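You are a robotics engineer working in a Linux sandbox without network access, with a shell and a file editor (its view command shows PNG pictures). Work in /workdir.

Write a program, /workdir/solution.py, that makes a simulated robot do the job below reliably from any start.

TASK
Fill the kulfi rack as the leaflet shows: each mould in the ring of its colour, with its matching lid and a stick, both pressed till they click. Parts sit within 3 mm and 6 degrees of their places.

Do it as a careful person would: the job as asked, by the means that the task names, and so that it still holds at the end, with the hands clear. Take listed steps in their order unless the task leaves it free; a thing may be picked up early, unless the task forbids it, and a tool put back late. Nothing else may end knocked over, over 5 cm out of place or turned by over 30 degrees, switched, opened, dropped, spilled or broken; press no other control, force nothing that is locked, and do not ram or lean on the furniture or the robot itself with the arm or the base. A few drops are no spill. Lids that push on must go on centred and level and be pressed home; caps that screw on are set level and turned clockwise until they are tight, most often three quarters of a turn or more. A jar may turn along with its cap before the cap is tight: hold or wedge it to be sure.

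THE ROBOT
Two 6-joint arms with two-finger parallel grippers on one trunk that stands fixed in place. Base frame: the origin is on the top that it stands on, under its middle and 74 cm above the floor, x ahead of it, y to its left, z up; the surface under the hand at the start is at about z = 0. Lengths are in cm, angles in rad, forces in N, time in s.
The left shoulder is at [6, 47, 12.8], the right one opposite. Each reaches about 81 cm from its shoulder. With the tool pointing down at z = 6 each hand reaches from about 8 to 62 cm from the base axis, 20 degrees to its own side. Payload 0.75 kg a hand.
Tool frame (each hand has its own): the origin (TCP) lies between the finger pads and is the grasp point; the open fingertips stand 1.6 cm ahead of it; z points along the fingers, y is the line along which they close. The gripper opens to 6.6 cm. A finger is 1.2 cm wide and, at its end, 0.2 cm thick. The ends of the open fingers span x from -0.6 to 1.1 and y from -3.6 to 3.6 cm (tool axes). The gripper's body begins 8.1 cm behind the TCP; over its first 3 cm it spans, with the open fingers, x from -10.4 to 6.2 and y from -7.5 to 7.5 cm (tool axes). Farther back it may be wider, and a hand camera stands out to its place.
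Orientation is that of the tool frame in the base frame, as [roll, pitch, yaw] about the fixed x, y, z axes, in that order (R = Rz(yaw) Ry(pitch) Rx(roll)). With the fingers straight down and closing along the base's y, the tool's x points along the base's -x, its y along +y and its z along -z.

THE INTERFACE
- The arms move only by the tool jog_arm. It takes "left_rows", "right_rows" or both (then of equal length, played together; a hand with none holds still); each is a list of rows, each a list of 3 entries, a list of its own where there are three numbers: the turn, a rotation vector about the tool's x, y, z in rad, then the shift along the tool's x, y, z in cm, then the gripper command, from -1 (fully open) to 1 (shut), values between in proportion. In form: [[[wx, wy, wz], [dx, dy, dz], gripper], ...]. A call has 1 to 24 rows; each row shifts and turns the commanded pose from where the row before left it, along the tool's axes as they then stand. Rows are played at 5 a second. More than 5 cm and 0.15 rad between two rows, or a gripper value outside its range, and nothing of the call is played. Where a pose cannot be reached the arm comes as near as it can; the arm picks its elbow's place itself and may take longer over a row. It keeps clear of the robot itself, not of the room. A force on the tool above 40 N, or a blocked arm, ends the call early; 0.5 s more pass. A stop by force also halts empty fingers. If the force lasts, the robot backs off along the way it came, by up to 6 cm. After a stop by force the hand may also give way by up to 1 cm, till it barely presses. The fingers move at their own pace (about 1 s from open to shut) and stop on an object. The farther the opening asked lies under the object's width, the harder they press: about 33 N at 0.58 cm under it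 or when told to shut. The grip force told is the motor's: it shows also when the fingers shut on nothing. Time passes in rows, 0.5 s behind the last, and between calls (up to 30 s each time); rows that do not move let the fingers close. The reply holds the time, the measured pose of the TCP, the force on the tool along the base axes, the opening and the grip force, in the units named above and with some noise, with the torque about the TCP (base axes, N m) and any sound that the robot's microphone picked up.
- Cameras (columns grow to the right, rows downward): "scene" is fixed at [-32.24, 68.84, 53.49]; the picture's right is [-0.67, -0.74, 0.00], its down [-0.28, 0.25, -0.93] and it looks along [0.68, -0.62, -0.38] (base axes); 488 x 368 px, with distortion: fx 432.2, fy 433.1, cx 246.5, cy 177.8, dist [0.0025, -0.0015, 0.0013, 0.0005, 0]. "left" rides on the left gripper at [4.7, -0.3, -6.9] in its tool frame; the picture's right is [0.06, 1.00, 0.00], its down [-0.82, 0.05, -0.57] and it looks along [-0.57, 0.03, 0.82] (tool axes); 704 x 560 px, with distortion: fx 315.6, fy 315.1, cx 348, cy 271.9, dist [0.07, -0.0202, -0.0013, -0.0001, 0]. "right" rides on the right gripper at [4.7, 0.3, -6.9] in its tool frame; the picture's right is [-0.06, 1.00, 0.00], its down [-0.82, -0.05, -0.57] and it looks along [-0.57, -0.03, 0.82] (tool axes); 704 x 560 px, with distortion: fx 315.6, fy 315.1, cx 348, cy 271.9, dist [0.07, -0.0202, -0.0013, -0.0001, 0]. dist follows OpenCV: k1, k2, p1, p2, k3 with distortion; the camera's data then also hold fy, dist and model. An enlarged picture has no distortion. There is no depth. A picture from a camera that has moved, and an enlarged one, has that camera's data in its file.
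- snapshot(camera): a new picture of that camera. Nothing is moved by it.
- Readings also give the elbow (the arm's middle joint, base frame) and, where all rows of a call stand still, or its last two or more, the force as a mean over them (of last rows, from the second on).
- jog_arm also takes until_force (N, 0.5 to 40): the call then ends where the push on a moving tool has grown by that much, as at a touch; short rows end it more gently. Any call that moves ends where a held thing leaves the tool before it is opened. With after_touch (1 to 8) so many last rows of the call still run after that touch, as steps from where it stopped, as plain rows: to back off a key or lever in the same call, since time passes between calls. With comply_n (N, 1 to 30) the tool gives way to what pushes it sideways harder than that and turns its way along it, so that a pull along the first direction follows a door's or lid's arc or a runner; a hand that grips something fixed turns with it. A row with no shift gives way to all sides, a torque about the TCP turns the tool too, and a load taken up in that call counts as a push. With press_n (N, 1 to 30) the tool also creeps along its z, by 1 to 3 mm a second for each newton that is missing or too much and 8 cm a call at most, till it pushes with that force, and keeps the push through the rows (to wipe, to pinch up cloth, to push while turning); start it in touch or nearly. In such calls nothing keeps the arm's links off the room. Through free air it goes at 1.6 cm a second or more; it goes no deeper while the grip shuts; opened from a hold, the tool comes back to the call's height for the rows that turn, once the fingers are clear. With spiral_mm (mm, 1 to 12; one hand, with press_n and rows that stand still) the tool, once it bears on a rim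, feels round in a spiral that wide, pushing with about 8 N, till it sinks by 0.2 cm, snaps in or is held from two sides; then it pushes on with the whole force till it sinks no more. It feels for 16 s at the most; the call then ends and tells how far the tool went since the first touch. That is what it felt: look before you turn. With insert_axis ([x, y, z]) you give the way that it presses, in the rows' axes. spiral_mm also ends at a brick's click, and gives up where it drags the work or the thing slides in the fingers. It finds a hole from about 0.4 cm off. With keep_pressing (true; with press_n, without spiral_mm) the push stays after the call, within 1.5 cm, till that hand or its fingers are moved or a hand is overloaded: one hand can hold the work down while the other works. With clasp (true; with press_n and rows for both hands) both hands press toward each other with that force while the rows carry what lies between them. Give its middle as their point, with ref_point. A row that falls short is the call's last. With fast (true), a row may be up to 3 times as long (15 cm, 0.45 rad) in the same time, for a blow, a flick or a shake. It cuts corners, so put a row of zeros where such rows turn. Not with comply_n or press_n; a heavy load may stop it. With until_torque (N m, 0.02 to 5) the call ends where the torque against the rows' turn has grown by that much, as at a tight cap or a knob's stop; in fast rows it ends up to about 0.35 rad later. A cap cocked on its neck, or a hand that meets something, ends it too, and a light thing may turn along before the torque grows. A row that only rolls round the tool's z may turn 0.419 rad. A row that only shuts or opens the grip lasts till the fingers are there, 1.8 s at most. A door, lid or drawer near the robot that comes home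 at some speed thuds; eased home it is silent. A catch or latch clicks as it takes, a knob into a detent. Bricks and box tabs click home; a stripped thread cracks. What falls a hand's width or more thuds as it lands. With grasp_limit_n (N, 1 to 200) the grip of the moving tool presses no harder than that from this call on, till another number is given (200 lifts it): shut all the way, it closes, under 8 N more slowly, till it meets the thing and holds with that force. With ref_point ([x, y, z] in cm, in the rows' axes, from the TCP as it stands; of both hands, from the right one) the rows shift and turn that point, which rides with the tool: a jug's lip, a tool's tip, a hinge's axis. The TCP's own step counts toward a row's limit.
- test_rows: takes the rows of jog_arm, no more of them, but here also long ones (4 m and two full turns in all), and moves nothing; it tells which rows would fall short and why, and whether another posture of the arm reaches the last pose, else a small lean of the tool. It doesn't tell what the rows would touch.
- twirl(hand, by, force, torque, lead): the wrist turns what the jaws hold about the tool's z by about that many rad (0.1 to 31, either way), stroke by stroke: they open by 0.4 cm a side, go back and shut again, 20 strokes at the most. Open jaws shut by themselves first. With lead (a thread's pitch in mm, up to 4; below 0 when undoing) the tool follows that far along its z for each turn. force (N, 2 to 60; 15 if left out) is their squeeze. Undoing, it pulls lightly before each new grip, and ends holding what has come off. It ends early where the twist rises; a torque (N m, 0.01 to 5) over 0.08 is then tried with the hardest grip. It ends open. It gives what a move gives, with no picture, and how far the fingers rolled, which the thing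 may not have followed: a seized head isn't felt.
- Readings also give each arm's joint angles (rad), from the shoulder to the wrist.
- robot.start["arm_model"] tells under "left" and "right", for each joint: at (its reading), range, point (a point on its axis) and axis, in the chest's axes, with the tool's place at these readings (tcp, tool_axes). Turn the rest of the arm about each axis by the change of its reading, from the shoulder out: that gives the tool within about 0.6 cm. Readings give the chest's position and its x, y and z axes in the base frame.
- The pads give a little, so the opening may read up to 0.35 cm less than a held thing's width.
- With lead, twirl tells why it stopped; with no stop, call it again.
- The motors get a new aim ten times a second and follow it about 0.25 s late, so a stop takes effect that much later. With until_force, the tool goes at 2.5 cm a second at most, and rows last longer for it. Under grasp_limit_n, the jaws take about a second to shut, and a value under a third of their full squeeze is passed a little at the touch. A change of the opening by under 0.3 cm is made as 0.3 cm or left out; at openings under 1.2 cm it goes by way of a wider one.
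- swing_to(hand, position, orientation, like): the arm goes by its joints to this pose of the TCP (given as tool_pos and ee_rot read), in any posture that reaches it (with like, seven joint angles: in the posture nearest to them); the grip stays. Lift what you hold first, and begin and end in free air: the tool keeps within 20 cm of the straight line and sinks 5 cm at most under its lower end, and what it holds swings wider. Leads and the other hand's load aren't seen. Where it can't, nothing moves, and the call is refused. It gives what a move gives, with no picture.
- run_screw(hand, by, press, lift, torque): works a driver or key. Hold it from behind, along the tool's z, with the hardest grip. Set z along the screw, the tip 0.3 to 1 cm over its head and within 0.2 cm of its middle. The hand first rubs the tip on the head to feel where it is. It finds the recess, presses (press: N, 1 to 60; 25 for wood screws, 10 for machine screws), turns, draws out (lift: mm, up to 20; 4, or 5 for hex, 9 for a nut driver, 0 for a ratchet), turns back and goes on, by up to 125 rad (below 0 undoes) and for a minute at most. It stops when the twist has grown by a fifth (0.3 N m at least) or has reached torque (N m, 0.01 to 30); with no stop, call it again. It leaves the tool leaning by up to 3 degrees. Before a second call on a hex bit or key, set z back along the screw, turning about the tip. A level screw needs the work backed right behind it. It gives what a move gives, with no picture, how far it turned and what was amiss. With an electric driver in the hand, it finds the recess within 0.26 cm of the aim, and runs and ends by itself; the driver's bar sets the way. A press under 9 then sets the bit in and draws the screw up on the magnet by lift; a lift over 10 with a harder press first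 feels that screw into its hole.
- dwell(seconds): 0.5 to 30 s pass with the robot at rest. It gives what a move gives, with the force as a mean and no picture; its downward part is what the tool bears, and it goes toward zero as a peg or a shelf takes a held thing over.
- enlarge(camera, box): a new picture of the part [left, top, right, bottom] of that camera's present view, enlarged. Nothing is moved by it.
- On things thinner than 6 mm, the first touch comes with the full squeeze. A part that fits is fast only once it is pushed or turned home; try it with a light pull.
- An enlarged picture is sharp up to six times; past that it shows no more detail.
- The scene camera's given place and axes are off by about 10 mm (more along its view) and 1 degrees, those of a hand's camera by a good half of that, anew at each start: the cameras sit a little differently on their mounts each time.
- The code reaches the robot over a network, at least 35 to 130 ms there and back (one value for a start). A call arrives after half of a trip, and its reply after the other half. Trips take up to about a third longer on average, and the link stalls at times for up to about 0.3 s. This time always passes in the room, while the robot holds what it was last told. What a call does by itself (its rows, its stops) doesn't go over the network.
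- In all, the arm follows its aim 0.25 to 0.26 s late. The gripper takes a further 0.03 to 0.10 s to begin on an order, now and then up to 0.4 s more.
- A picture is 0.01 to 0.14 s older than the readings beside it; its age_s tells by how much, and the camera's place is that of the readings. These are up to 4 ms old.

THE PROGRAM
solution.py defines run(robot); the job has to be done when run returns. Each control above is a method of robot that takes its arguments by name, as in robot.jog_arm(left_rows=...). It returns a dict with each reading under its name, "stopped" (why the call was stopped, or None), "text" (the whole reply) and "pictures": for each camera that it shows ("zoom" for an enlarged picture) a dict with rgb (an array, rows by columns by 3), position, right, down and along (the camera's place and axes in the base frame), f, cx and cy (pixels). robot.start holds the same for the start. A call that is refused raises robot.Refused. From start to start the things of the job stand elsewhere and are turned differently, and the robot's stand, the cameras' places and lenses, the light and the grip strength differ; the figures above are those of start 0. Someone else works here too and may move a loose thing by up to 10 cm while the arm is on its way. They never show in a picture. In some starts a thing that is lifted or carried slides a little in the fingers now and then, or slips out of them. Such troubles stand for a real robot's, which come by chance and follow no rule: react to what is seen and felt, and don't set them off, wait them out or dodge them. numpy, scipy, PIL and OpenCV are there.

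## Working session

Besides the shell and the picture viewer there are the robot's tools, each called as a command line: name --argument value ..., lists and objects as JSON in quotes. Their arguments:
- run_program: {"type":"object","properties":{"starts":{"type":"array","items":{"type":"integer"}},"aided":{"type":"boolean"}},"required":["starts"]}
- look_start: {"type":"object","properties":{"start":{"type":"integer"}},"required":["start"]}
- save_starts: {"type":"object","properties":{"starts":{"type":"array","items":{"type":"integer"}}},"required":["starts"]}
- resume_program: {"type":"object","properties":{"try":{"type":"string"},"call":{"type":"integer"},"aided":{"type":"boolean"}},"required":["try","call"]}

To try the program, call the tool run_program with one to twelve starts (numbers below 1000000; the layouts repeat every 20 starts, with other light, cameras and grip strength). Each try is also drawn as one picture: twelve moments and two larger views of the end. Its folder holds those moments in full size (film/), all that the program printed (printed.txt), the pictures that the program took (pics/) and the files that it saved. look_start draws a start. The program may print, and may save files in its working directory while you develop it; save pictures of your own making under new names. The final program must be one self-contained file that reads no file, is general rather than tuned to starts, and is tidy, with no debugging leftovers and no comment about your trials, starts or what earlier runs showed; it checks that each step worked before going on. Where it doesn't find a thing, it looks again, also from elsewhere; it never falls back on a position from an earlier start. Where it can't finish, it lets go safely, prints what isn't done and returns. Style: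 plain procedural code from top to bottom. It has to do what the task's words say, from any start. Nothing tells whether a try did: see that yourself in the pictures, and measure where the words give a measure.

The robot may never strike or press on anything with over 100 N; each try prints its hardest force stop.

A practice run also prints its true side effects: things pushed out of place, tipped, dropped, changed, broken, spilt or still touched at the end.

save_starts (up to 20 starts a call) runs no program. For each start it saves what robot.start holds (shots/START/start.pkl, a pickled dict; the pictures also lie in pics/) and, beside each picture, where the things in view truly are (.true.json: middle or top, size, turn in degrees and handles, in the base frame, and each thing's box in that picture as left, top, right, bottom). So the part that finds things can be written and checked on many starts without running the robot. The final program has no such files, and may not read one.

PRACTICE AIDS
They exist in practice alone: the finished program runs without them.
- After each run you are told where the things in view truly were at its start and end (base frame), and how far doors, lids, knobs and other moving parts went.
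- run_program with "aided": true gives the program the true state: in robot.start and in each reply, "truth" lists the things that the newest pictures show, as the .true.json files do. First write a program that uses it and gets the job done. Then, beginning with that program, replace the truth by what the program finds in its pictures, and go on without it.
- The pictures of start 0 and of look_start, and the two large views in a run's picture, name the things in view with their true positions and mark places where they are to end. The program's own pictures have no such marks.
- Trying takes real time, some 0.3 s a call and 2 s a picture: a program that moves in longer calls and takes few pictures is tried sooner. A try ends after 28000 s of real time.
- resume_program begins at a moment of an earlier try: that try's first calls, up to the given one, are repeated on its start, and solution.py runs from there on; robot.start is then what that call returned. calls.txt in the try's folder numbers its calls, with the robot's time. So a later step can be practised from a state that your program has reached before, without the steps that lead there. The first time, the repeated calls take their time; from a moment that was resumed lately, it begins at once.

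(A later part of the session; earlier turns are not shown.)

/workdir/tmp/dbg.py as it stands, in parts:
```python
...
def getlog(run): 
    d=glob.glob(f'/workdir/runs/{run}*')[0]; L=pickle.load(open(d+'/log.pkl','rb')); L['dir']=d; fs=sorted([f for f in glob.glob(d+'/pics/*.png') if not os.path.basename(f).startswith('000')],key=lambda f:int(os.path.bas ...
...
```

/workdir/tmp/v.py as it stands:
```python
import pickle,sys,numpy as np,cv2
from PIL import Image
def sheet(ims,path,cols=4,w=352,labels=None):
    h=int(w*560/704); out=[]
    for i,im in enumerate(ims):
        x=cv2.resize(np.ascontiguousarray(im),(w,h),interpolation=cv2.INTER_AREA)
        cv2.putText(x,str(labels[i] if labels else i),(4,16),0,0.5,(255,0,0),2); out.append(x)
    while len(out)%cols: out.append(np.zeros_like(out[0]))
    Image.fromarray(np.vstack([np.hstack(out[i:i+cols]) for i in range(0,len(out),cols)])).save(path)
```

```bash
cd /workdir; cat src/d_plan.py src/e_survey.py src/z_dev.py; cat tmp/n.py tmp/s.py tmp/build.py
```

```text
# ---------------------------------------------------------------- planning

def grasp_pose(kind, place, rot):
    """The tool's pose that has an upright part at this place between the pads."""
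    return place + UP * PARTS[kind]["grip"] - rot @ [FINGERTIP[0], 0, PARTS[kind]["pad"]], rot


def carry_pose(kind, place, rot):
    return grasp_pose(kind, at_height(place, PARTS[kind]["carry"]), rot)


def viewing_pose(arm, kind, target, lean):
    """The pose in which a carried part is high over its target and the camera sees past it."""
    heading = bearing(arm, target)[0]
    return carry_pose(kind, target - along(heading) * max(0, 13 * lean - 1), attitude(heading, lean))


def least_lean(arm, place):
    """How far the tool must lean away from the shoulder to bring its TCP to a place."""
    distance, height = bearing(arm, place)[1], place[2] - arm["points"][1][2]
    for lean in np.radians(np.arange(0, 62, 2)):
        if np.hypot(distance - HAND_LENGTH * np.sin(lean), height + HAND_LENGTH * np.cos(lean)) < WRIST_REACH + 1.2 * lean:
            break
    return lean


def lean_for(arm, kind, place):
    """How far the tool must lean to hold a part over a place, high enough to enter a ring."""
    over = at_height(place, PARTS[kind]["seat"] + PARTS[kind]["stations"][0][1])
    return least_lean(arm, grasp_pose(kind, over, attitude(bearing(arm, place)[0], 0.5))[0])


def wrist_distance(arm, pose):
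    """How far from the shoulder the wrist must be for a true pose of the tool."""
    return np.linalg.norm(pose[0] - arm["offset"] - HAND_LENGTH * arm["skew"].T @ pose[1][:, 2] - arm["points"][1])


def obstacles(scene, spared):
    """Upright cylinders (x, y, radius, top) round all that stands on the table, but for what stands at one place."""
    pos, rot = scene["rack"]
    parts = [(kind, place) for kind in PARTS for _, place in scene["waiting"][kind]]
    parts += [(kind, ring_place(scene, colour, part["seat"])) for kind, part in PARTS.items()
              for colour in RINGS if scene["levels"][colour] >= part["level"]]
    rows = [(*place[:2], PARTS[kind]["radius"], place[2] + PARTS[kind]["top"]) for kind, place in parts if np.linalg.norm((place - spared)[:2]) > 1.5]
    rows += [(*(pos + rot @ [x, y, 0])[:2], 4.6, RACK_TOP) for x in (-7.6, -2.5, 2.5, 7.6) for y in (-3.3, 3.3)]
    rows += [(*place[:2], 3.0, BLOCK_TOP) for _, place in scene["waiting"]["stick"]]
    rows += [(*place[:2], 2.5, 0.0) for place in scene["trays"]] + [(*spared[:2], 2.5, 0.0)]
    # The robot's post, and whatever lies beyond the parts: the leaflet ahead, other things to the right.
    far, right = max(x + radius for x, _, radius, _ in rows), min(y - radius for _, y, radius, _ in rows)
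    rows += [(0, 0, 5, 40), (30, right - 204, 200, 8)] + [(far + 199 + top / 2, 0, 200, top) for top in (5, 10, 15, 20, 27)]
    return np.array([row for row in rows if row[3] > 0])


def hand_points(opening):
    """Points on the gripper's body, its camera and its fingers, in the tool's axes."""
    body = [(x, y, z) for x in np.linspace(-10.4, 6.2, 8) for y in np.linspace(-7.5, 7.5, 7) for z in (-8.1, -11.1, -14)
            if x > -4 or abs(y) < 3]
    return np.vstack([body, finger_points(opening, -1), finger_points(opening, 1), [(5.5, y, -6.5) for y in (-1.5, 0, 1.5)]])


def clearance(pose, opening, cylinders):
    points = (hand_points(opening) @ pose[1].T + pose[0])[:, None]
    aside = np.linalg.norm(points[..., :2] - cylinders[:, :2], axis=2) - cylinders[:, 2]
    return np.maximum(aside, points[..., 2] - cylinders[:, 3]).min()


def follow(arm, joints, poses):
    """Lead the joints along straight lines through poses; returns their least margin to limits and to a straight wrist."""
    margin = np.inf
    for pos, rot in poses:
        start, facing, _ = forward(arm, joints)
        spin = turn_vector(rot @ facing.T)
        count = int(2 + np.linalg.norm(pos - start) / 6 + np.linalg.norm(spin) / 0.3)
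        for share in np.arange(1, count + 1) / count:
            aim = start + share * (pos - start)
            joints = inverse(arm, aim, turn(share * spin) @ facing, joints)
            margin = min(margin, (joints - arm["range"][:, 0]).min(), (arm["range"][:, 1] - joints).min(), joints[4] - 0.15)
            if margin < 0 or np.linalg.norm(forward(arm, joints)[0] - aim) > 0.1:
                return -1.0
    return margin


def upright_pose(arm, pos):
    """An easy pose near a place, with the tool pointing down."""
    heading, distance = bearing(arm, pos)
    return pos - along(heading) * max(0, distance - 42), attitude(heading, 0)


def route_to(arm, pose):
    """Poses that lead the empty hand to a pose: straight, or with the tool upright on the way."""
    if follow(arm, arm["joints"], [pose]) > 0.05:
        return [pose]
    return [upright_pose(arm, tool_pose(arm)[0]), upright_pose(arm, pose[0]), pose]


def hover_pose(kind, place, rot):
    """The pose from which the open hand comes down on a part."""
    return grasp_pose(kind, at_height(place, max(PARTS[kind]["carry"], 18.5)), rot)


def attitudes(arm, scene, kind, place, leans):
    """The tool's attitudes in which the hand has room at a part's place, the best first, as (rotation, lean).

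    The leans to choose from come as (lean, cost).
    """
    radial, cylinders, options = bearing(arm, place)[0], obstacles(scene, place), []
    for lean, cost in leans:
        for swing in np.radians(np.arange(-140, 141, 10)):
            room = clearance(grasp_pose(kind, place, attitude(radial + swing, lean)), PARTS[kind]["open"], cylinders)
            if room > 0.2:
                options.append((min(room, 2.0) - 0.3 * abs(swing) - cost, radial + swing, lean))
    return [(attitude(heading, lean), lean) for _, heading, lean in sorted(options, reverse=True)]


def plan_move(arm, scene, kind, place, target):
    """How to take a part so that it can be set down upright at a target, in the rack or on the table.

    Returns the tool's rotation at the place, its rotation at the target and its lean; or None.
    """
    least = max(lean_for(arm, kind, place), lean_for(arm, kind, target))
    leans = [(least + more, cost) for more, cost in ((0.0, 0.25 * (least > 0)), (0.06, 0.1), (0.14, 0.5), (0.24, 1.0))]
    easy = upright_pose(arm, at_height(place, SAFE_HEIGHT))
    joints = inverse(arm, *easy, np.array([arm["axes"][0][2] * bearing(arm, place)[0], 0, 1.5, 0, 1.6, 0]))
    for rot, lean in attitudes(arm, scene, kind, place, leans):
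        low = grasp_pose(kind, place, rot)
        if in_rack(scene, target):
            endings = [[viewing_pose(arm, kind, target, lean)]]
        else:
            endings = [[carry_pose(kind, target, last), grasp_pose(kind, target, last)] for last, _ in attitudes(arm, scene, kind, target, [(lean, 0)])[:1]]
        for ending in endings:
            if follow(arm, joints, [hover_pose(kind, place, rot), low, carry_pose(kind, place, rot), *ending]) > 0.15:
                return rot, ending[0][1], lean
    return None


def in_rack(scene, place, margin=0.0):
    local = (place - scene["rack"][0]) @ scene["rack"][1]
    return abs(local[0]) < 11.5 + margin and abs(local[1]) < 7 + margin


def halfway_spots(arms, scene, kind):
    """Free places on the table between the trays, where one arm may leave a part for the other; the handiest first."""
    spots = [np.array([x, y, PARTS[kind]["rest"] - TRAY_FLOOR]) for x in range(14, 45, 2) for y in range(-6, 11, 2)]
    spots = [spot for spot in spots if not in_rack(scene, spot, 4.5) and min(np.linalg.norm((spot - place)[:2]) for place in scene["trays"]) > 12.5]
    return sorted(spots, key=lambda spot: max(bearing(arm, spot)[1] for arm in arms) - 0.5 * min(spot[0], 20))[:12]


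def choose_move(arms, scene, kind, places, target, most_lean):
    """The arm, the place and the plan for bringing a part from one of these places to a target with the least lean; or None."""
    options = [(max(lean_for(arm, kind, place), lean_for(arm, kind, target)), place[0], arm, place) for arm in arms for place in places]
    for lean, _, arm, place in sorted(options, key=lambda option: option[:2]):
        plan = plan_move(arm, scene, kind, place, target) if lean < most_lean else None
        if plan:
            return arm, place, plan
    return None

# ---------------------------------------------------------------- finding things

def rise(arm, height):
    """Lift the TCP to a height, drawing it toward the shoulder as far as the reach asks."""
    pos, rot = tool_pose(arm)
    if pos[2] < height - 1:
        wrist = at_height(pos, height) - HAND_LENGTH * rot[:, 2]
        heading, distance = bearing(arm, wrist)
        excess = distance - np.sqrt((WRIST_REACH + 0.5) ** 2 - (wrist[2] - arm["points"][1][2]) ** 2)
        travel(arm, (at_height(pos, height) - along(heading) * max(0, excess), rot))


def go_to(arm, pose):
    """Bring the hand to a pose, over the tops of all things; tells whether it was stopped."""
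    rise(arm, SAFE_HEIGHT)
    return travel(arm, *([pose] if arm["load"] else route_to(arm, pose)), pace=4.0)


def park(arm):
    if not arm["parked"]:
        go_to(arm, (np.array([24.0, np.sign(arm["points"][1][1]) * 42, 25.0]), attitude(0, 0)))
        arm["parked"] = True


def make_way(arms, arm):
    """Park the other arm."""
    park(arms[arm is arms[0]])


def look_past_load(arm, in_ring=False):
    """Take a picture, correct the hold by it, and return it with what lies behind the load disregarded."""
    view, load = look(arm), arm["load"]
    spot_held(view, seated_contours if in_ring else HELD[load["kind"]], load)
    return without(view, *[body_points(held_pose(view["tool"], load["hold"]), body) for body in BODIES[load["kind"]]])


def look_from(arm, pos, heading, lean=0.0):
    """A picture from this place, or from as near to it as the arm reaches."""
    way, distance = bearing(arm, pos)
    reach = np.sqrt(WRIST_REACH ** 2 - (pos[2] + HAND_LENGTH - arm["points"][1][2]) ** 2) + HAND_LENGTH * np.sin(lean)
    go_to(arm, (pos - along(way) * max(0, distance - reach), attitude(heading, lean)))
    arm["robot"].dwell(seconds=0.5)
    return look_past_load(arm) if arm["load"] else look(arm)


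def find_rack(arm, scene):
    """Look for the rack round its last place, from several sides if need be. A held part stays upright."""
    lean, ahead = (arm["load"]["lean"], 20 * arm["load"]["lean"]) if arm["load"] else (0.0, 11.0)
    middle = scene["rack"][0] if "rack" in scene else np.array([32.0, 6.0, 0.0])
    for x, y in ((0, 0), (-11, 0), (11, 0), (0, -13), (0, 13), (-5, 6), (5, -6)):
        spot = at_height(middle + [x, y, 0], 25)
        spot[0] = np.clip(spot[0], 19, 46)
        heading = bearing(arm, spot)[0]
        view = look_from(arm, spot - ahead * along(heading), heading, lean)
        if arm["mount"] is arm["mount_given"]:
            if not calibrate_mount(arm, view):
                continue
            view = locate_view(arm, view)
        rack = search_rack(view, scene["levels"], spot, 16)
        if rack is not None:
            scene["rack"] = rack
            return
    raise RuntimeError("the rack was not found")


def calibrate(arm, scene):
    """Find how the tool truly stands against its readings, and the rack's pose, from three pictures of the rack."""
    for _ in range(4):
        find_rack(arm, scene)
        centre = scene["rack"][0]
        heading, distance = bearing(arm, centre)
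        views = []
        for back, aside in ((0, -8), (0, 8), (9, 0)):
            spot = centre - along(heading) * (max(7, distance - 50) + back) + along(heading + np.pi / 2) * aside
            views.append(look_from(arm, at_height(spot, 21), heading - aside / 30))
        racks = [search_rack(view, scene["levels"], centre, 3) for view in views]
        if any(rack is None for rack in racks):
            continue
        seen = np.array([(view["tool"][0] - pos) @ rot for view, (pos, rot) in zip(views, racks)])
        read = np.array([view["read"][0] for view in views])
        moments = (seen - seen.mean(0)).T @ (read - read.mean(0))
        facing = turn(UP * np.arctan2(moments[0, 1] - moments[1, 0], moments[0, 0] + moments[1, 1]))
        centres = read - seen @ facing.T
        if np.abs(centres - centres.mean(0)).max() < 0.6:
            skews = [facing @ rot.T @ view["tool"][1] @ view["read"][1].T for view, (_, rot) in zip(views, racks)]
            arm["skew"] = Rotation.from_matrix(skews).mean().as_matrix()
            arm["offset"] = UP * (RACK_TOP - centres[:, 2].mean())
            scene["rack"] = (centres.mean(0) + arm["offset"], facing)
            return
    raise RuntimeError("the rack was not seen well enough")


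def missing(scene, kind):
    """The colours of the rings that still lack a part of this kind."""
    return [colour for colour in RINGS if scene["levels"][colour] < PARTS[kind]["level"]]


def survey(arms, scene, kind, needed=None):
    """Find the waiting parts of one kind: first over their tray, then farther and farther from it.

    The search ends when all are found or, after the first pictures, when the needed one is.
    """
    part, wanted, found = PARTS[kind], missing(scene, kind), {}
    rows = (34, 20, 48, 6, -8, -22) if kind == "mould" else (-18, -4, -32, 10, 24, 38)
    for index, (x, y) in enumerate((x, y) for y in rows for x in (21, 34, 45, 11) if np.hypot(x, y) > 20):
        arm = arms[y < 4]
        make_way(arms, arm)
        view = look_from(arm, np.array([x, y, 27.0 if kind == "mould" else 22.0]), 0)
        for colour, count in [("white", 8)] if kind == "stick" else [(colour, 3) for colour in wanted]:
            for (place, _), support in search_parts(view, STANDING[kind], colour, np.array([x + 5, y, part["rest"]]), 18, count):
                key = colour
                if kind == "stick":
                    key = next((key for key in found if np.linalg.norm(found[key][1] - place) < 2.2), len(found))
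                if support > found.get(key, [0.5])[0] and not in_rack(scene, place):
                    found[key] = (support, at_height(place, part["rest"]))
        sure = [key for key in found if found[key][0] > 0.6]
        if len(sure) >= len(wanted) or (index >= 2 and needed and (sure if kind == "stick" else needed in sure)):
            break
    best = sorted(found, key=lambda key: -found[key][0])[:len(wanted)]
    scene["waiting"][kind] = [("any" if kind == "stick" else key, found[key][1]) for key in best]
    scene["trays"] += [found[key][1] for key in best]

# ---- dev hooks
import pickle, traceback, time, base64, sys
np.set_printoptions(linewidth=200, suppress=True, precision=2)
LOG = {"calls": [], "views": {}, "fits": [], "marks": {}, "n": 0, "notes": []}
class Proxy:
    def __init__(s, robot): s.r = robot; s.start = robot.start; s.Refused = robot.Refused
    def __getattr__(s, name):
        def call(**k):
            reply = getattr(s.r, name)(**k); LOG["n"] += 1
            f = sys._getframe(1); where = []
            while f and len(where) < 7: where.append(f"{f.f_code.co_name}:{f.f_lineno}"); f = f.f_back
            LOG["calls"].append((LOG["n"], name, k, {a: b for a, b in reply.items() if a != "pictures"}, where))
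            if reply.get("stopped"): print("STOP", LOG["n"], reply["stopped"], where[1:5])
            return reply
        return call
_make_view, _fit, _run = make_view, fit, run
def make_view(arm, picture):
    view = _make_view(arm, picture); view["id"] = LOG["n"]
    LOG["views"][LOG["n"]] = dict(side=arm["side"], pic={k: v for k, v in picture.items() if k != "rgb"}, width=arm["width"], read=view["read"], mount_given=arm["mount_given"])
    return view
def fit(view, contours_of, pose, colour, spread, reaches=(12, 6, 3, 2.5), contrast_weight=2.0, pivot=0.0):
    out = _fit(view, contours_of, pose, colour, spread, reaches, contrast_weight, pivot)
    LOG["fits"].append(dict(id=view["id"], what=contours_of.__name__, start=pose, colour=dict(colour) if isinstance(colour, dict) else colour, spread=spread, reaches=reaches, pose=out[0], support=out[1],
                            tool=view["tool"], camera=view["camera"], hidden=cv2.imencode(".png", view["hidden"])[1].tobytes(), by=sys._getframe(1).f_code.co_name))
    return out
def checkpoint(name, arms, scene):
    LOG["marks"][name] = pickle.dumps((LOG["n"], [{k: v for k, v in a.items() if k != "robot"} for a in arms], scene))
    pickle.dump(LOG, open("log.pkl", "wb"))
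def run(robot):
    robot = Proxy(robot); t0 = time.process_time()
    try:
        if "STATE" in globals():
            LOG["n"], arms, scene = pickle.loads(base64.b64decode(STATE))
            arms[0]["robot"] = arms[1]["robot"] = robot
            resume(arms, scene)
        else:
            _run(robot)
    except Exception:
        print(traceback.format_exc()[-900:])
    print("cpu", round(time.process_time() - t0), "calls", LOG["n"])
    pickle.dump(LOG, open("log.pkl", "wb"))
def zoom(arm, point, half=110):
    v = look(arm); u = np.clip(project(v, point), [half, half * .8], [704 - half, 560 - half * .8])
    z = arm["robot"].enlarge(camera=arm["side"], box=[int(u[0] - half), int(u[1] - half * .8), int(u[0] + half), int(u[1] + half * .8)])
    return make_view(arm, z["pictures"]["zoom"])
def tell(tag, arm, r):
    print(tag, LOG["n"], tool_pose(arm)[0], "lag", arm["aim"][0] - arm["read"][0], "F", arm["force"].round(0), arm["width"], {k: v for k, v in r.items() if not k.startswith(("left", "right", "chest", "t", "pic")) and v})
def truth(arm, word):
    r = arm["robot"].snapshot(camera=arm["side"]); make_view(arm, r["pictures"][arm["side"]])
    t = r.get("truth"); t = t["things"] if isinstance(t, dict) else t
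    print("  truth", [(x["name"].split()[-1], x["centre"], x["tilt"]) for x in t or [] if word in x["name"]])
def note(*a):
    LOG["notes"].append((LOG["n"], *a))
    if a[0].startswith("RESULT") and not a[-1]: print(LOG["n"], *a)
def peek(arm, colour):
    look(arm)
import sys; sys.path.insert(0,'/workdir/tmp')
from dbg import *
L=getlog(sys.argv[1]); a,b=int(sys.argv[2]),int(sys.argv[3]); word=sys.argv[4] if len(sys.argv)>4 else None
notes={}
for x in L['notes']: notes.setdefault(x[0],[]).append(x[1:])
last={}
for n,name,k,r,w in L['calls']:
    T=r.get('truth') or []; T=T['things'] if isinstance(T,dict) else T
    if not a<=n<=b: continue
    h='left' if 'left_rows' in k else 'right' if 'right_rows' in k else None
    ws=[x.split(':')[0] for x in w[1:4]]
    if name in('snapshot','enlarge'):
        fs=[f for f in L['fits'] if f['id']==n]; best={}
        for f in fs:
            key=(f['what'][:6],f['by'] if f['by'] not in('polish','search_parts') else 'spot')
            if key not in best or f['support']>best[key]['support']: best[key]=f
        print(n,'snap',ws[:2],' '.join(f"{k[0]}{f['pose'][0]}{np.degrees(f['pose'][1][:2,2]).round(0)}:{f['support']:.2f}" for k,f in best.items()))
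        if word: print('      T',[(t['name'].split()[0][:2]+t['name'].split()[-1][0],t['centre'],t['tilt']) for t in T if any(x in t['name'] for x in word.split(',')) and (t['centre'][2]>5.5 or len(sys.argv)>5)])
    elif h: print(n,h[0],len(k[h+'_rows']),np.array(r[h+'_tool_pos']),np.array(r[h+'_force']).round(0),r[h+'_gripper_width'],(r['stopped'] or '')[:20],r.get('heard',''),ws[:2],*[' '.join(str(y) for y in x) for x in notes.get(n,[])])
    else: print(n,name)
import sys; sys.path.insert(0,'/workdir/tmp')
from dbg import *
S=load(); L=getlog(sys.argv[1]); a,b=int(sys.argv[2]),int(sys.argv[3]); ids=[i for i in L['views'] if a<=i<=b]
cols=int(sys.argv[4]) if len(sys.argv)>4 else 4
show(S,L,ids,cols=cols,w=1800//cols if cols>2 else 704,verbose=len(sys.argv)<=5)
import sys,glob,pickle,base64
# build.py [dev|final] [run mark resume_file]
mode=sys.argv[1]
s='\n'.join(open(f).read().rstrip('\n')+'\n' for f in sorted(glob.glob('/workdir/src/[a-y]_*.py')))
if mode=='dev':
    s+=open('/workdir/src/z_dev.py').read()
    if len(sys.argv)>2:
        m=pickle.load(open(f'/workdir/runs/{sys.argv[2]}/log.pkl','rb'))['marks'][sys.argv[3]]
        print('resume at call',pickle.loads(m)[0])
        s+=f'\nSTATE={base64.b64encode(m)!r}\n'+open(sys.argv[4]).read()
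else:
    s=''.join(l for l in s.splitlines(True) if not l.strip().startswith(('checkpoint(','note(','peek(')))
compile(s,'solution.py','exec'); open('/workdir/solution.py','w').write(s)
```

```bash
cd /workdir; cat runs/022_start105/printed.txt | head -30; python3 tmp/n.py 022_start105 195 240 lid | cut -c1-300 | head -90
```

```text
234 RESULT put in lid blue False
312 RESULT put in lid blue False
Stopped: no lid for the blue ring was found.
Not done: pink ring: no lid; yellow ring: no lid; green ring: no lid; orange ring: no lid; blue ring: no lid; pink ring: no stick; yellow ring: no stick; green ring: no stick; orange ring: no stick; blue ring: no stick
cpu 92 calls 456
195 snap ['put_in', 'fill_rack'] seated[38.59 12.3  10.54][0. 2.]:0.89 seated[38.59 12.3  10.54][0. 2.]:0.89
      T []
196 l 2 [39.07 11.81 20.2 ] [-7.  8. -4.] 5.51   ['travel', 'rise']
197 l 9 [24.22 41.8  24.96] [ 3. -1.  2.] 5.51   ['travel', 'go_to']
198 r 9 [ 34.17 -11.2   20.2 ] [-2. -5.  0.] 6.61   ['travel', 'go_to']
199 r 5 [ 29.02 -12.11  10.75] [0. 0. 2.] 6.61   ['step_to', 'take']
200 snap ['take', 'put_in'] lid_co[ 34.88 -10.62   0.28][0. 1.]:0.08 lid_co[34.22 -9.27  1.12][-0. -2.]:0.92
      T []
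201 r 6 [31.32 -9.84  6.72] [-2. -4.  2.] 6.61   ['step_to', 'settle']
202 snap ['take', 'put_in'] lid_co[34.32 -9.5   0.92][ 0. -2.]:0.89 lid_co[34.32 -9.5   0.92][ 0. -2.]:0.89
      T []
203 r 4 [33.87 -9.54  4.01] [-3. -5.  0.] 6.61   ['step_to', 'settle']
204 snap ['take', 'put_in'] lid_co[34.3  -9.77  0.91][ 1. -2.]:0.88 lid_co[34.3  -9.77  0.91][ 1. -2.]:0.88
      T []
205 r 3 [33.97 -9.38  3.45] [-3. -2. 15.] 6.52   ['step_to', 'settle']
206 snap ['take', 'put_in'] lid_co[34.22 -9.78  0.91][ 1. -2.]:0.83 lid_co[34.22 -9.78  0.91][ 1. -2.]:0.83
      T []
207 r 1 [33.94 -9.47  3.42] [ 3.  3. 12.] 6.61   ['step_to', 'settle']
208 r 2 [33.64 -9.97  2.62] [0. 4. 8.] 5.06   ['set_fingers', 'take']
209 r 5 [ 33.58 -10.79   6.68] [ 1.  1. -4.] 5.06   ['step_to', 'lift']
210 r 4 [ 33.6  -10.25  16.14] [ 0.  1. -4.] 5.06   ['travel', 'lift']
211 r 8 [34.21  4.62 16.42] [-4. -8. -1.] 5.06   ['travel', 'set_in']
212 snap ['look_past_load', 'line_up'] lid_co[34.61  4.7  14.39][ 7. 10.]:0.25 rack_c[35.65  9.22  5.78][ 1. -2.]:0.67 seated[38.15 13.51 10.8 ][ 1. -2.]:0.00
      T [('bll', [34.9, 4.4, 15.4], 2)]
213 r 7 [36.34 10.77 16.19] [ -5. -10.  -2.] 5.06   ['step_to', 'settle'] station lid blue 0 [ 0.13 -0.11 -0.26]
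214 snap ['look_past_load', 'line_up'] lid_co[36.84 10.74 13.52][2. 1.]:0.30 rack_c[35.78  9.13  5.62][ 2. -1.]:0.59 seated[38.27 13.5  10.62][ 2. -1.]:0.47
      T [('bll', [37.1, 10.6, 15.3], 3)]
215 r 4 [37.88 13.44 14.69] [ -6. -13.  -4.] 5.06   ['step_to', 'settle'] station lid blue 1 [ 0.07 -0.04 -0.39]
216 snap ['look_past_load', 'line_up'] lid_co[38.24 13.34 12.27][3. 7.]:0.27 rack_c[35.85  9.14  5.5 ][ 1. -1.]:0.52 seated[38.36 13.38 10.56][ 1. -1.]:0.73
      T [('bll', [38.6, 13.3, 13.8], 3)]
217 r 1 [37.96 13.39 13.94] [ 7. 14.  0.] 5.06   ['step_to', 'settle'] station lid blue 2 [ 0.07  0.02 -0.07]
218 r 1 [38.06 13.24 13.24] [ 8. 16. -0.] 5.06   ['step_to', 'lower'] lower lid blue 1.3 [ 0.2  -0.14 -0.26]
219 r 1 [37.84 13.25 13.13] [ 8. 15.  0.] 5.06   ['step_to', 'lower'] lower lid blue 0.9 [-0.02 -0.1   0.02]
220 r 3 [37.74 13.37 13.06] [ 0. -1.  2.] 5.06   ['step_to', 'lower'] lower lid blue 0.5 [-0.13  0.04  0.35]
221 r 1 [37.86 13.42 12.43] [1. 1. 3.] 5.06   ['step_to', 'lower'] lower lid blue 0.1 [0.   0.08 0.13]
222 r 1 [37.95 13.41 12.37] [-3. -7.  4.] 5.06   ['step_to', 'lower'] lower lid blue -0.2 [0.1  0.07 0.37]
223 r 2 [37.94 13.39 12.36] [-3. -6. -2.] 6.16   ['set_fingers', 'let_go']
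224 r 5 [36.41 10.6  16.27] [ 6. 14.  0.] 6.16   ['step_to', 'withdraw']
225 snap ['put_in', 'fill_rack'] seated[38.25 13.47 10.57][ 1. -1.]:0.39 cappin[38.1  13.85  9.44][-0. -1.]:0.30 cappin[38.23 14.34 10.06][-4. -4.]:0.41
      T [('bll', [38.7, 13.4, 10.9], 17)]
226 r 1 [36.26 10.38 20.24] [ -6. -11.  -4.] 6.16   ['travel', 'rise']
227 r 2 [35.2   7.46 16.9 ] [ 5. 11. -0.] 6.16   ['travel', 'go_to']
228 snap ['inspect', 'put_in'] rack_c[35.79  9.1   5.67][ 1. -1.]:0.58 seated[38.27 13.51 10.66][ 1. -1.]:0.40 cappin[38.08 13.89  9.62][0. 0.]:0.32 cappin[38.22 14.3  10.09][-1.  5.]:0.43
      T [('bll', [38.7, 13.4, 10.9], 17)]
229 r 1 [35.19  7.24 19.87] [-4. -8. -2.] 6.16   ['travel', 'rise']
230 r 1 [36.24  9.21 18.21] [-4. -9. -1.] 6.16   ['travel', 'go_to']
231 snap ['inspect', 'put_in'] rack_c[35.81  9.15  5.66][ 2. -1.]:0.49 seated[38.33 13.5  10.66][ 2. -1.]:0.40 cappin[38.17 13.9   9.37][ 0. -1.]:0.30 cappin[37.19 12.68 10.44][ 2. -0.]:0.33
      T [('bll', [38.7, 13.4, 10.9], 17)]
232 r 1 [36.17  9.08 20.15] [ -5. -11.  -2.] 6.16   ['travel', 'rise']
233 r 2 [34.6   5.96 17.12] [ 5. 11.  0.] 6.16   ['travel', 'go_to']
234 snap ['inspect', 'put_in'] rack_c[35.65  9.24  5.7 ][ 1. -2.]:0.59 seated[38.08 13.58 10.76][ 1. -2.]:0.47 cappin[37.95 14.07  9.52][0. 2.]:0.29 cappin[38.02 14.38 10.19][-1.  0.]:0.41
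      T [('bll', [38.7, 13.4, 10.9], 17)]
235 r 1 [34.52  5.82 19.62] [-3. -5. -4.] 6.16   ['travel', 'rise']
236 r 11 [ 21.03 -17.75  21.34] [2. 6. 2.] 6.16   ['travel', 'go_to']
237 dwell
238 snap ['look_from', 'survey'] lid_co[ 30.15 -17.15   0.99][-1.  0.]:0.81
      T [('bll', [38.7, 13.4, 10.9], 17)]
239 r 4 [ 33.85 -18.24  21.7 ] [-5. -4. -4.] 6.16   ['travel', 'go_to']
240 dwell
```

```bash
cd /workdir; python3 tmp/s.py 022_start105 200 228 4 q | head -20; python3 - <<'E'
import sys; sys.path.insert(0,'/workdir/tmp')
from dbg import *
L=getlog('022_start105')
for n,name,k,r,w in L['calls']:
    if n in (200,202,204,206,212):
        T=r.get('truth'); T=T['things'] if isinstance(T,dict) else T
        print(n,[(t['name'],t['centre'],t.get('tilt')) for t in T if 'lid' in t['name'] or 'tray' in t['name']], r['right_tool_pos'], r['right_ee_rot'])
E
```

```text
Traceback (most recent call last):
  File "<stdin>", line 7, in <module>
KeyError: 'right_tool_pos'
```

View /workdir/tmp/a.png

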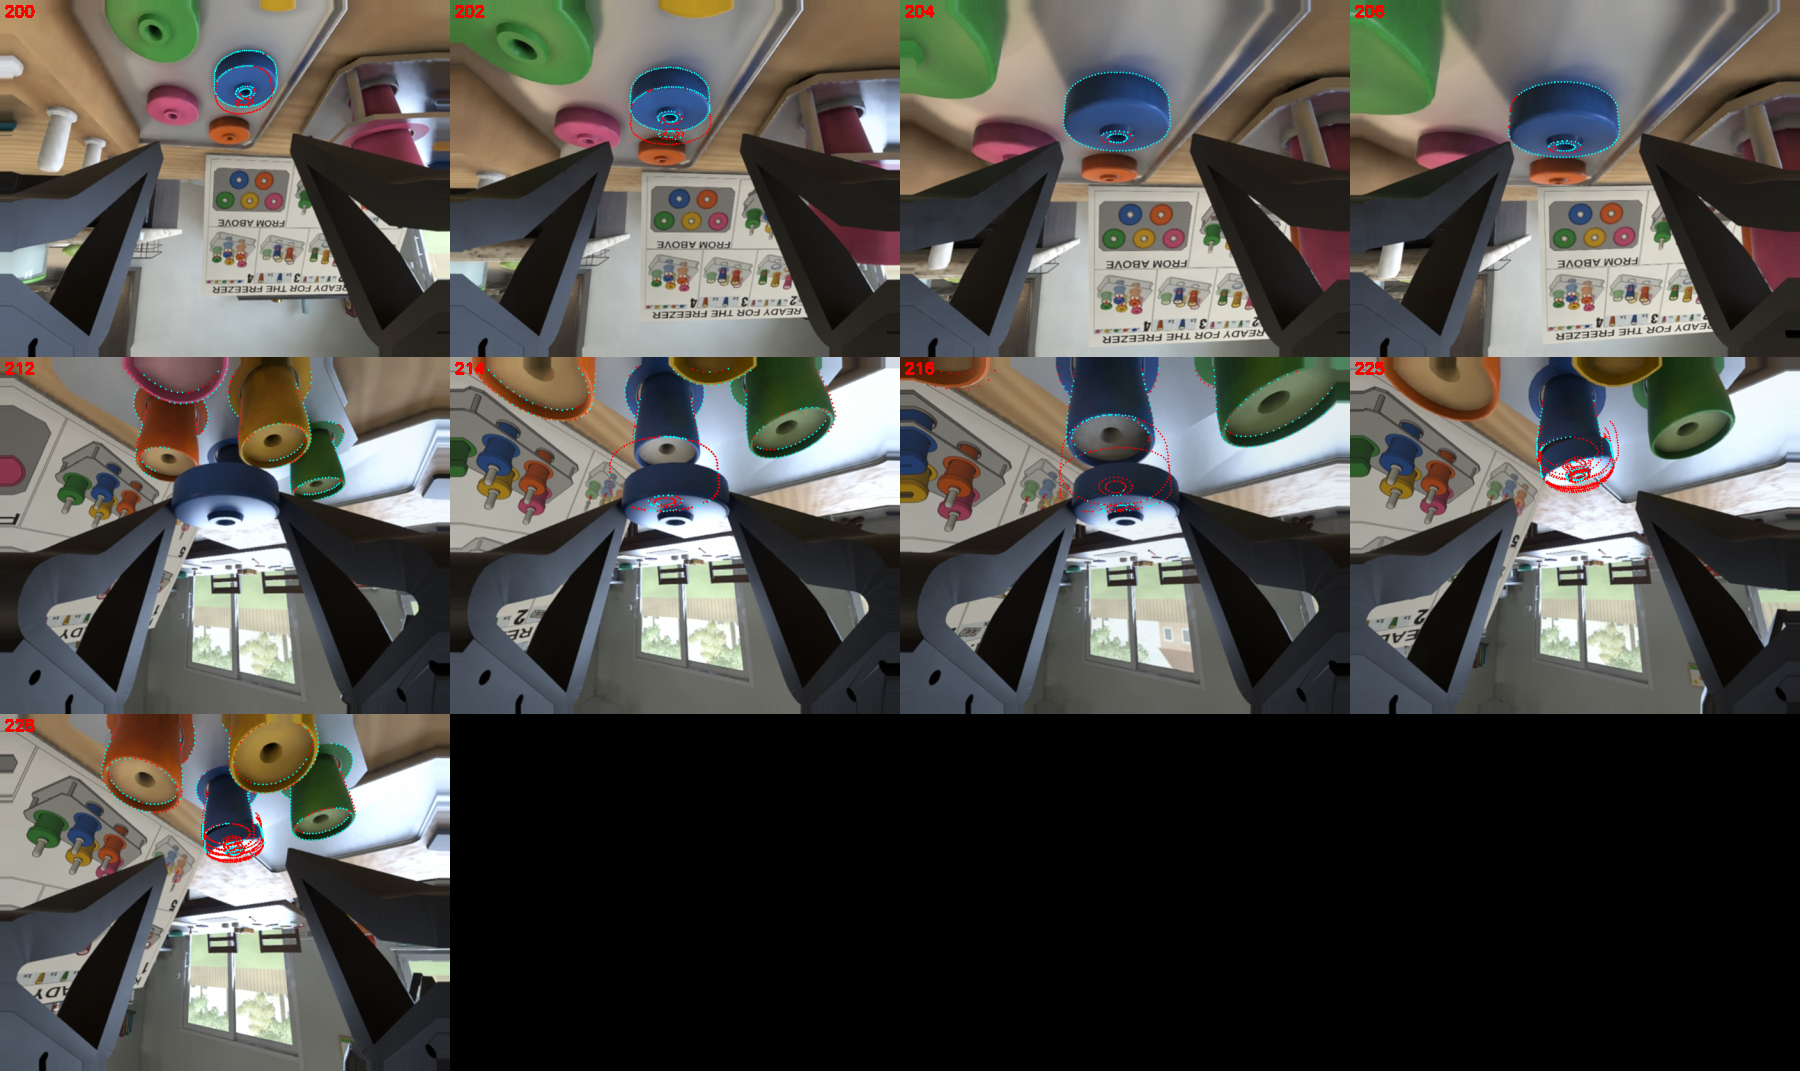

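```bash
cd /workdir; python3 - <<'E'
import sys; sys.path.insert(0,'/workdir/tmp')
from dbg import *
L=getlog('022_start105')
for n,name,k,r,w in L['calls']:
    if n in (200,202,204,206,212):
        T=r.get('truth'); T=T['things'] if isinstance(T,dict) else T
        print(n,[(t['name'],t['centre'],t.get('tilt')) for t in T if 'blue' in t['name'] or 'tray' in t['name']])
    if n in (199,201,203,205,207,208,209): print(n, r['right_tool_pos'], r['right_ee_rot'], r['text'][-200:])
E
cat tmp/dbg.py
```

```text
199 [29.02, -12.11, 10.75] [-3.077, 0.744, -2.934] ]
right_elbow: [8.59, -37.81, 41.8]
right joints allow a turn about the tool's z of: [1.222, -4.712]
chest position: [0.01, 0.01, 12.81]
chest axes: [[1.0, 0.0, 0.0], [0.0, 1.0, 0.0], [0.0, 0.0, 1.0]]
200 [('blue kulfi mould', [38.9, 12.6, 5.8], 0), ('blue mould lid', [34.5, -11.2, 1.2], 0), ('steel lid tray', [34.3, -18.0, 2.5], 0)]
201 [31.32, -9.84, 6.72] [-3.081, 0.745, -2.939] right_elbow: [10.39, -33.71, 39.99]
right joints allow a turn about the tool's z of: [1.222, -4.712]
chest position: [0.01, 0.01, 12.81]
chest axes: [[1.0, 0.0, 0.0], [0.0, 1.0, 0.0], [0.0, 0.0, 1.0]]
202 [('blue kulfi mould', [38.9, 12.6, 5.8], 0), ('blue mould lid', [34.5, -11.2, 1.2], 0), ('steel lid tray', [34.3, -18.0, 2.5], 0), ('steel mould tray', [32.3, 35.3, 0.7], 0)]
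203 [33.87, -9.54, 4.01] [-3.093, 0.738, -2.95] right_elbow: [12.11, -31.89, 38.71]
right joints allow a turn about the tool's z of: [1.222, -4.712]
chest position: [0.01, 0.01, 12.81]
chest axes: [[1.0, 0.0, 0.0], [0.0, 1.0, 0.0], [0.0, 0.0, 1.0]]
204 [('blue kulfi mould', [38.9, 12.6, 5.8], 0), ('blue mould lid', [34.5, -11.2, 1.2], 0), ('steel lid tray', [34.3, -18.0, 2.5], 0), ('steel mould tray', [32.3, 35.3, 0.7], 0)]
205 [33.97, -9.38, 3.45] [-3.126, 0.764, -2.972] _elbow: [12.21, -31.6, 38.5]
right joints allow a turn about the tool's z of: [1.222, -4.887]
chest position: [0.01, 0.01, 12.81]
chest axes: [[1.0, 0.0, 0.0002], [0.0, 1.0, 0.0], [-0.0002, 0.0, 1.0]]
206 [('blue kulfi mould', [38.9, 12.6, 5.8], 0), ('blue mould lid', [34.5, -11.2, 1.2], 0), ('steel lid tray', [34.3, -18.0, 2.5], 0), ('steel mould tray', [32.3, 35.3, 0.7], 0)]
207 [33.94, -9.47, 3.42] [-3.135, 0.754, -2.986] _elbow: [12.19, -31.7, 38.6]
right joints allow a turn about the tool's z of: [1.222, -4.887]
chest position: [0.01, 0.01, 12.81]
chest axes: [[1.0, 0.0, 0.0002], [0.0, 1.0, 0.0], [-0.0002, 0.0, 1.0]]
208 [33.64, -9.97, 2.62] [-3.071, 0.735, -2.925] _elbow: [12.3, -31.39, 38.4]
right joints allow a turn about the tool's z of: [1.222, -4.887]
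chest position: [0.01, 0.01, 12.81]
chest axes: [[1.0, 0.0, 0.0001], [0.0, 1.0, 0.0], [-0.0001, 0.0, 1.0]]
209 [33.58, -10.79, 6.68] [-3.019, 0.705, -2.89] right_elbow: [11.41, -33.82, 39.79]
right joints allow a turn about the tool's z of: [1.396, -4.538]
chest position: [0.01, 0.01, 12.81]
chest axes: [[1.0, 0.0, 0.0], [0.0, 1.0, 0.0], [0.0, 0.0, 1.0]]
212 [('blue kulfi mould', [38.9, 12.6, 5.8], 0), ('blue mould lid', [34.9, 4.4, 15.4], 2), ('steel mould tray', [32.3, 35.3, 0.7], 0), ('steel lid tray', [34.3, -18.1, 2.5], 0)]
import pickle,sys,glob,os,time,json
import numpy as np,cv2
from PIL import Image
np.set_printoptions(linewidth=200,suppress=True,precision=2)
def load(parts=None):
    g={}
    for f in sorted(glob.glob('/workdir/src/[a-y]_*.py')): exec(compile(open(f).read(),f,'exec'),g)
    return g
class Rb: pass
def rb(st): r=Rb(); r.start=st; return r
def img(view): return (view['light']**(1/2.2)*255).astype(np.uint8).copy()
def draw(S,im,view,contours,col=(255,0,0)):
    for P,n,c in contours:
        if not len(P): continue
        U=S['project'](view,P); d,ok=S['find_edges'](view,c,U,n,2.5,2.0)
        for u,k,dd in zip(U,ok,d): cv2.circle(im,(int(round(u[0])),int(round(u[1]))),1,(0,255,255) if k and abs(dd)<.8 else col,-1)
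    return im
from v import sheet
def getlog(run): 
    d=glob.glob(f'/workdir/runs/{run}*')[0]; L=pickle.load(open(d+'/log.pkl','rb')); L['dir']=d; fs=sorted([f for f in glob.glob(d+'/pics/*.png') if not os.path.basename(f).startswith('000')],key=lambda f:int(os.path.basename(f).split('_')[0])); L['files']=dict(zip(list(L['views'])[::-1],fs[::-1])); L['views']={k:v for k,v in L['views'].items() if v}; return L
def getview(S,L,f):
    i=f['id'] if isinstance(f,dict) else f; v=L['views'][i]
    pic=dict(v['pic']); pic['rgb']=np.array(Image.open(L['files'][i]).convert('RGB'))
    arm=dict(mount_given=v['mount_given'],mount=v['mount_given'],width=v['width'],offset=np.zeros(3),skew=np.eye(3))
    view=S['make_view'](arm,pic)
    if isinstance(f,dict): view.update(tool=f['tool'],camera=f['camera'],hidden=cv2.imdecode(np.frombuffer(f['hidden'],np.uint8),0))
    return view
def show(S,L,ids,path='/workdir/tmp/a.png',cols=4,w=450,verbose=True,minsup=0.25):
    ims=[]
    for i in ids:
        fs=[f for f in L['fits'] if f['id']==i]; im=img(getview(S,L,i))
        for f in fs:
            if verbose: print(i,f['by'],f['what'][:5],f['colour'],f['pose'][0],np.degrees(f['pose'][1][:2,2]),round(f['support'],2))
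            if f['support']<minsup: continue
            v=getview(S,L,f)
            for P,n,c in S[f['what']](v,f['pose'],f['colour']):
                if len(P): k=S['visible'](v,S['project'](v,P)); draw(S,im,v,[(P[k],n[k],c)])
        ims.append(im)
    sheet(ims,path,cols=cols,w=w,labels=list(ids))
```

```bash
cd /workdir; cat runs/022_start104/printed.txt | head; python3 tmp/n.py 022_start104 618 660 stick | cut -c1-250 | head -70
```

```text
637 RESULT set in stick orange seat True held True False
734 RESULT press stick pink True False
The rack is filled, and all lids and sticks have clicked.
cpu 51 calls 795
618 snap ['take', 'put_in'] stick_[ 37.46 -29.36   4.94][-0. -0.]:0.81 stick_[ 37.47 -29.36   4.96][-2. -1.]:0.90
      T [('kus', [35.2, 13.5, 11.2], 0), ('kus', [41.5, 9.1, 11.4], 0), ('kus', [34.6, 6.0, 11.4], 0)]
619 r 1 [ 37.57 -29.23   7.74] [ 5.  4. -0.] 3.6   ['step_to', 'settle']
620 r 1 [ 37.42 -29.4    7.65] [ 6.  4. -2.] 3.6   ['step_to', 'settle']
621 r 2 [ 37.21 -29.5    7.52] [ 1.  1. -1.] 1.08   ['set_fingers', 'take']
622 r 4 [ 37.29 -29.54  13.05] [ 0.  1. -4.] 1.08   ['step_to', 'lift']
623 r 4 [ 37.03 -29.69  23.08] [ 1. -0. -3.] 1.08   ['travel', 'lift']
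624 r 10 [38.25 -2.31 24.18] [-6. -8. -4.] 1.08   ['travel', 'set_in']
625 snap ['look_past_load', 'line_up'] whole_[38.17 -2.38 21.99][1. 1.]:0.58 rack_c[37.91  5.66  5.5 ][ 0. -0.]:0.58 covere[40.87  1.56  9.54][ 0. -0.]:0.82
      T [('kus', [35.2, 13.5, 11.2], 0), ('kus', [41.5, 9.1, 11.4], 0), ('kus', [34.6, 6.0, 11.4], 0), ('kus', [38.3, -2.0, 21.6], 1)]
626 r 6 [39.26 -0.82 18.95] [1. 2. 3.] 1.08   ['step_to', 'settle'] station stick orange 0 [ 0.06  0.05 -0.45]
627 snap ['look_past_load', 'line_up'] whole_[39.25 -0.82 16.69][-0. -1.]:0.81 rack_c[37.86  5.61  5.46][ 0. -0.]:0.52 covere[40.84  1.53  9.53][ 1. -0.]:0.82
      T [('kus', [35.2, 13.5, 11.2], 0), ('kus', [41.5, 9.1, 11.4], 0), ('kus', [34.6, 6.0, 11.4], 0), ('kus', [39.3, -0.5, 16.4], 1)]
628 r 4 [40.91  1.5  18.27] [ -9. -12.  -3.] 1.08   ['step_to', 'settle']
629 r 2 [41.07  1.6  18.41] [ 1.  2. -2.] 1.08   ['step_to', 'settle']
630 r 1 [41.06  1.55 18.64] [10. 14.  4.] 1.08   ['step_to', 'settle']
631 r 1 [41.01  1.48 18.88] [ 2.  2. -4.] 1.08   ['step_to', 'settle'] station stick orange 1 [ 0.11 -0.07 -0.14]
632 snap ['look_past_load', 'line_up'] whole_[40.83  1.29 16.63][4. 5.]:0.73 rack_c[37.87  5.67  5.42][ 1. -0.]:0.47 covere[40.79  1.51  9.51][ 0. -0.]:0.84
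      T [('kus', [35.2, 13.5, 11.2], 0), ('kus', [41.5, 9.1, 11.4], 0), ('kus', [34.6, 6.1, 11.4], 0), ('kus', [40.9, 1.5, 16.3], 7)]
633 r 1 [40.94  1.41 18.87] [10. 14.  4.] 1.08   ['step_to', 'settle']
634 r 1 [40.83  1.58 18.81] [ 8. 12.  4.] 1.08   ['step_to', 'settle'] station stick orange 2 [0.   0.08 0.11]
635 r 1 [40.85  1.41 18.24] [ 2.  3. -0.] 1.08   ['step_to', 'lower'] lower stick any 4.8 [ 0.02 -0.11  0.04]
636 r 1 [40.85  1.58 18.29] [ 7. 10.  6.] 1.08   ['step_to', 'lower'] lower stick any 4.3 [0.04 0.09 0.59]
637 r 3 [40.94  1.52 18.19] [ 1.  2. 11.] 1.08   ['step_to', 'lower'] lower stick any 3.7 [0.13 0.05 1.09] RESULT set in stick orange seat True held True False
638 r 4 [40.82  1.7  22.38] [3. 5. 3.] 1.08   ['step_to', 'lift']
639 r 2 [38.55 -1.88 23.09] [ 8. 10.  4.] 1.08   ['travel', 'set_in']
640 snap ['look_past_load', 'line_up'] whole_[38.29 -2.22 20.82][6. 8.]:0.76 rack_c[37.86  5.57  5.37][0. 0.]:0.58 covere[40.8   1.49  9.48][0. 0.]:0.86
      T [('kus', [35.2, 13.5, 11.2], 0), ('kus', [41.5, 9.1, 11.4], 0), ('kus', [34.6, 6.1, 11.4], 0), ('kus', [38.3, -2.0, 20.5], 11)]
641 r 4 [38.96 -1.04 19.18] [7. 9. 1.] 1.08   ['step_to', 'settle'] station stick orange 0 [-0.09 -0.08 -0.2 ]
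642 snap ['look_past_load', 'line_up'] whole_[38.98 -1.07 16.92][0. 0.]:0.77 rack_c[37.81  5.65  5.45][ 0. -0.]:0.46 covere[40.78  1.59  9.53][0. 0.]:0.77
      T [('kus', [35.2, 13.5, 11.2], 0), ('kus', [41.5, 9.1, 11.4], 0), ('kus', [34.6, 6.1, 11.4], 0), ('kus', [39.1, -0.8, 16.7], 2)]
643 r 4 [40.63  1.4  18.67] [-6. -8. -2.] 1.08   ['step_to', 'settle']
644 r 1 [40.81  1.63 18.98] [-7. -8. -3.] 1.08   ['step_to', 'settle'] station stick orange 1 [ 0.03  0.08 -0.04]
645 snap ['look_past_load', 'line_up'] whole_[40.83  1.63 16.7 ][ 0. -0.]:0.71 rack_c[37.82  5.71  5.43][ 1. -0.]:0.50 covere[40.79  1.61  9.5 ][ 1. -0.]:0.84
      T [('kus', [35.2, 13.5, 11.2], 0), ('kus', [41.5, 9.1, 11.4], 0), ('kus', [34.6, 6.1, 11.4], 0), ('kus', [41.0, 1.9, 16.5], 1)]
646 r 1 [40.91  1.5  18.62] [2. 4. 3.] 1.08   ['step_to', 'settle'] station stick orange 2 [ 0.09 -0.05 -0.07]
647 r 2 [40.92  1.56 18.17] [ 8. 11.  2.] 1.08   ['step_to', 'lower'] lower stick any 4.8 [ 0.11  0.02 -0.02]
648 r 1 [40.82  1.46 18.04] [ 8. 10.  3.] 1.08   ['step_to', 'lower'] lower stick any 4.3 [ 0.02 -0.06  0.35]
649 r 3 [40.83  1.49 16.94] [-2. -4.  0.] 1.08   ['step_to', 'lower'] lower stick any 3.7 [ 0.02 -0.04 -0.15]
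650 r 1 [40.83  1.51 16.16] [0. 1. 3.] 1.08   ['step_to', 'lower'] lower stick any 2.8 [ 0.02 -0.02 -0.03]
651 r 2 [40.89  1.47 15.22] [-0.  1.  2.] 1.08   ['step_to', 'lower'] lower stick any 1.8 [ 0.09 -0.07  0.03]
652 r 1 [40.77  1.51 14.35] [1. 1. 4.] 1.08   ['step_to', 'lower'] lower stick any 0.9 [-0.03 -0.02  0.06]
653 r 1 [40.81  1.57 13.83] [ 2. -0.  6.] 1.08   ['step_to', 'lower'] lower stick any 0.4 [0.02 0.04 0.04]
654 r 2 [40.82  1.59 13.84] [2. 2. 0.] 2.98   ['set_fingers', 'let_go']
655 r 5 [39.52 -0.3  18.03] [6. 9. 1.] 2.98   ['step_to', 'withdraw']
656 snap ['put_in', 'fill_rack'] covere[40.75  1.6   9.49][1. 0.]:0.64 stick_[40.76  1.61 11.27][-1. -1.]:0.70 stick_[40.72  1.55 11.37][-2. -2.]:0.79
      T [('kus', [35.2, 13.5, 11.2], 0), ('kus', [41.5, 9.1, 11.4], 0), ('kus', [34.6, 6.1, 11.4], 0), ('kus', [40.7, 1.6, 11.4], 0)]
657 r 1 [39.36 -0.54 20.19] [-6. -8. -3.] 3.6   ['travel', 'rise']
658 r 8 [ 43.62 -29.87  23.11] [ 5.  2. -0.] 3.6   ['travel', 'go_to']
659 r 5 [ 42.54 -30.27  12.01] [0. 0. 3.] 3.6   ['step_to', 'take']
660 snap ['take', 'put_in'] stick_[ 43.76 -29.77   5.09][ 0. -0.]:0.06 stick_[ 42.15 -29.71   5.19][-2. -1.]:0.90
      T [('kus', [35.2, 13.5, 11.2], 0), ('kus', [41.5, 9.1, 11.4], 0), ('kus', [34.6, 6.1, 11.4], 0), ('kus', [40.7, 1.6, 11.4], 0)]
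```

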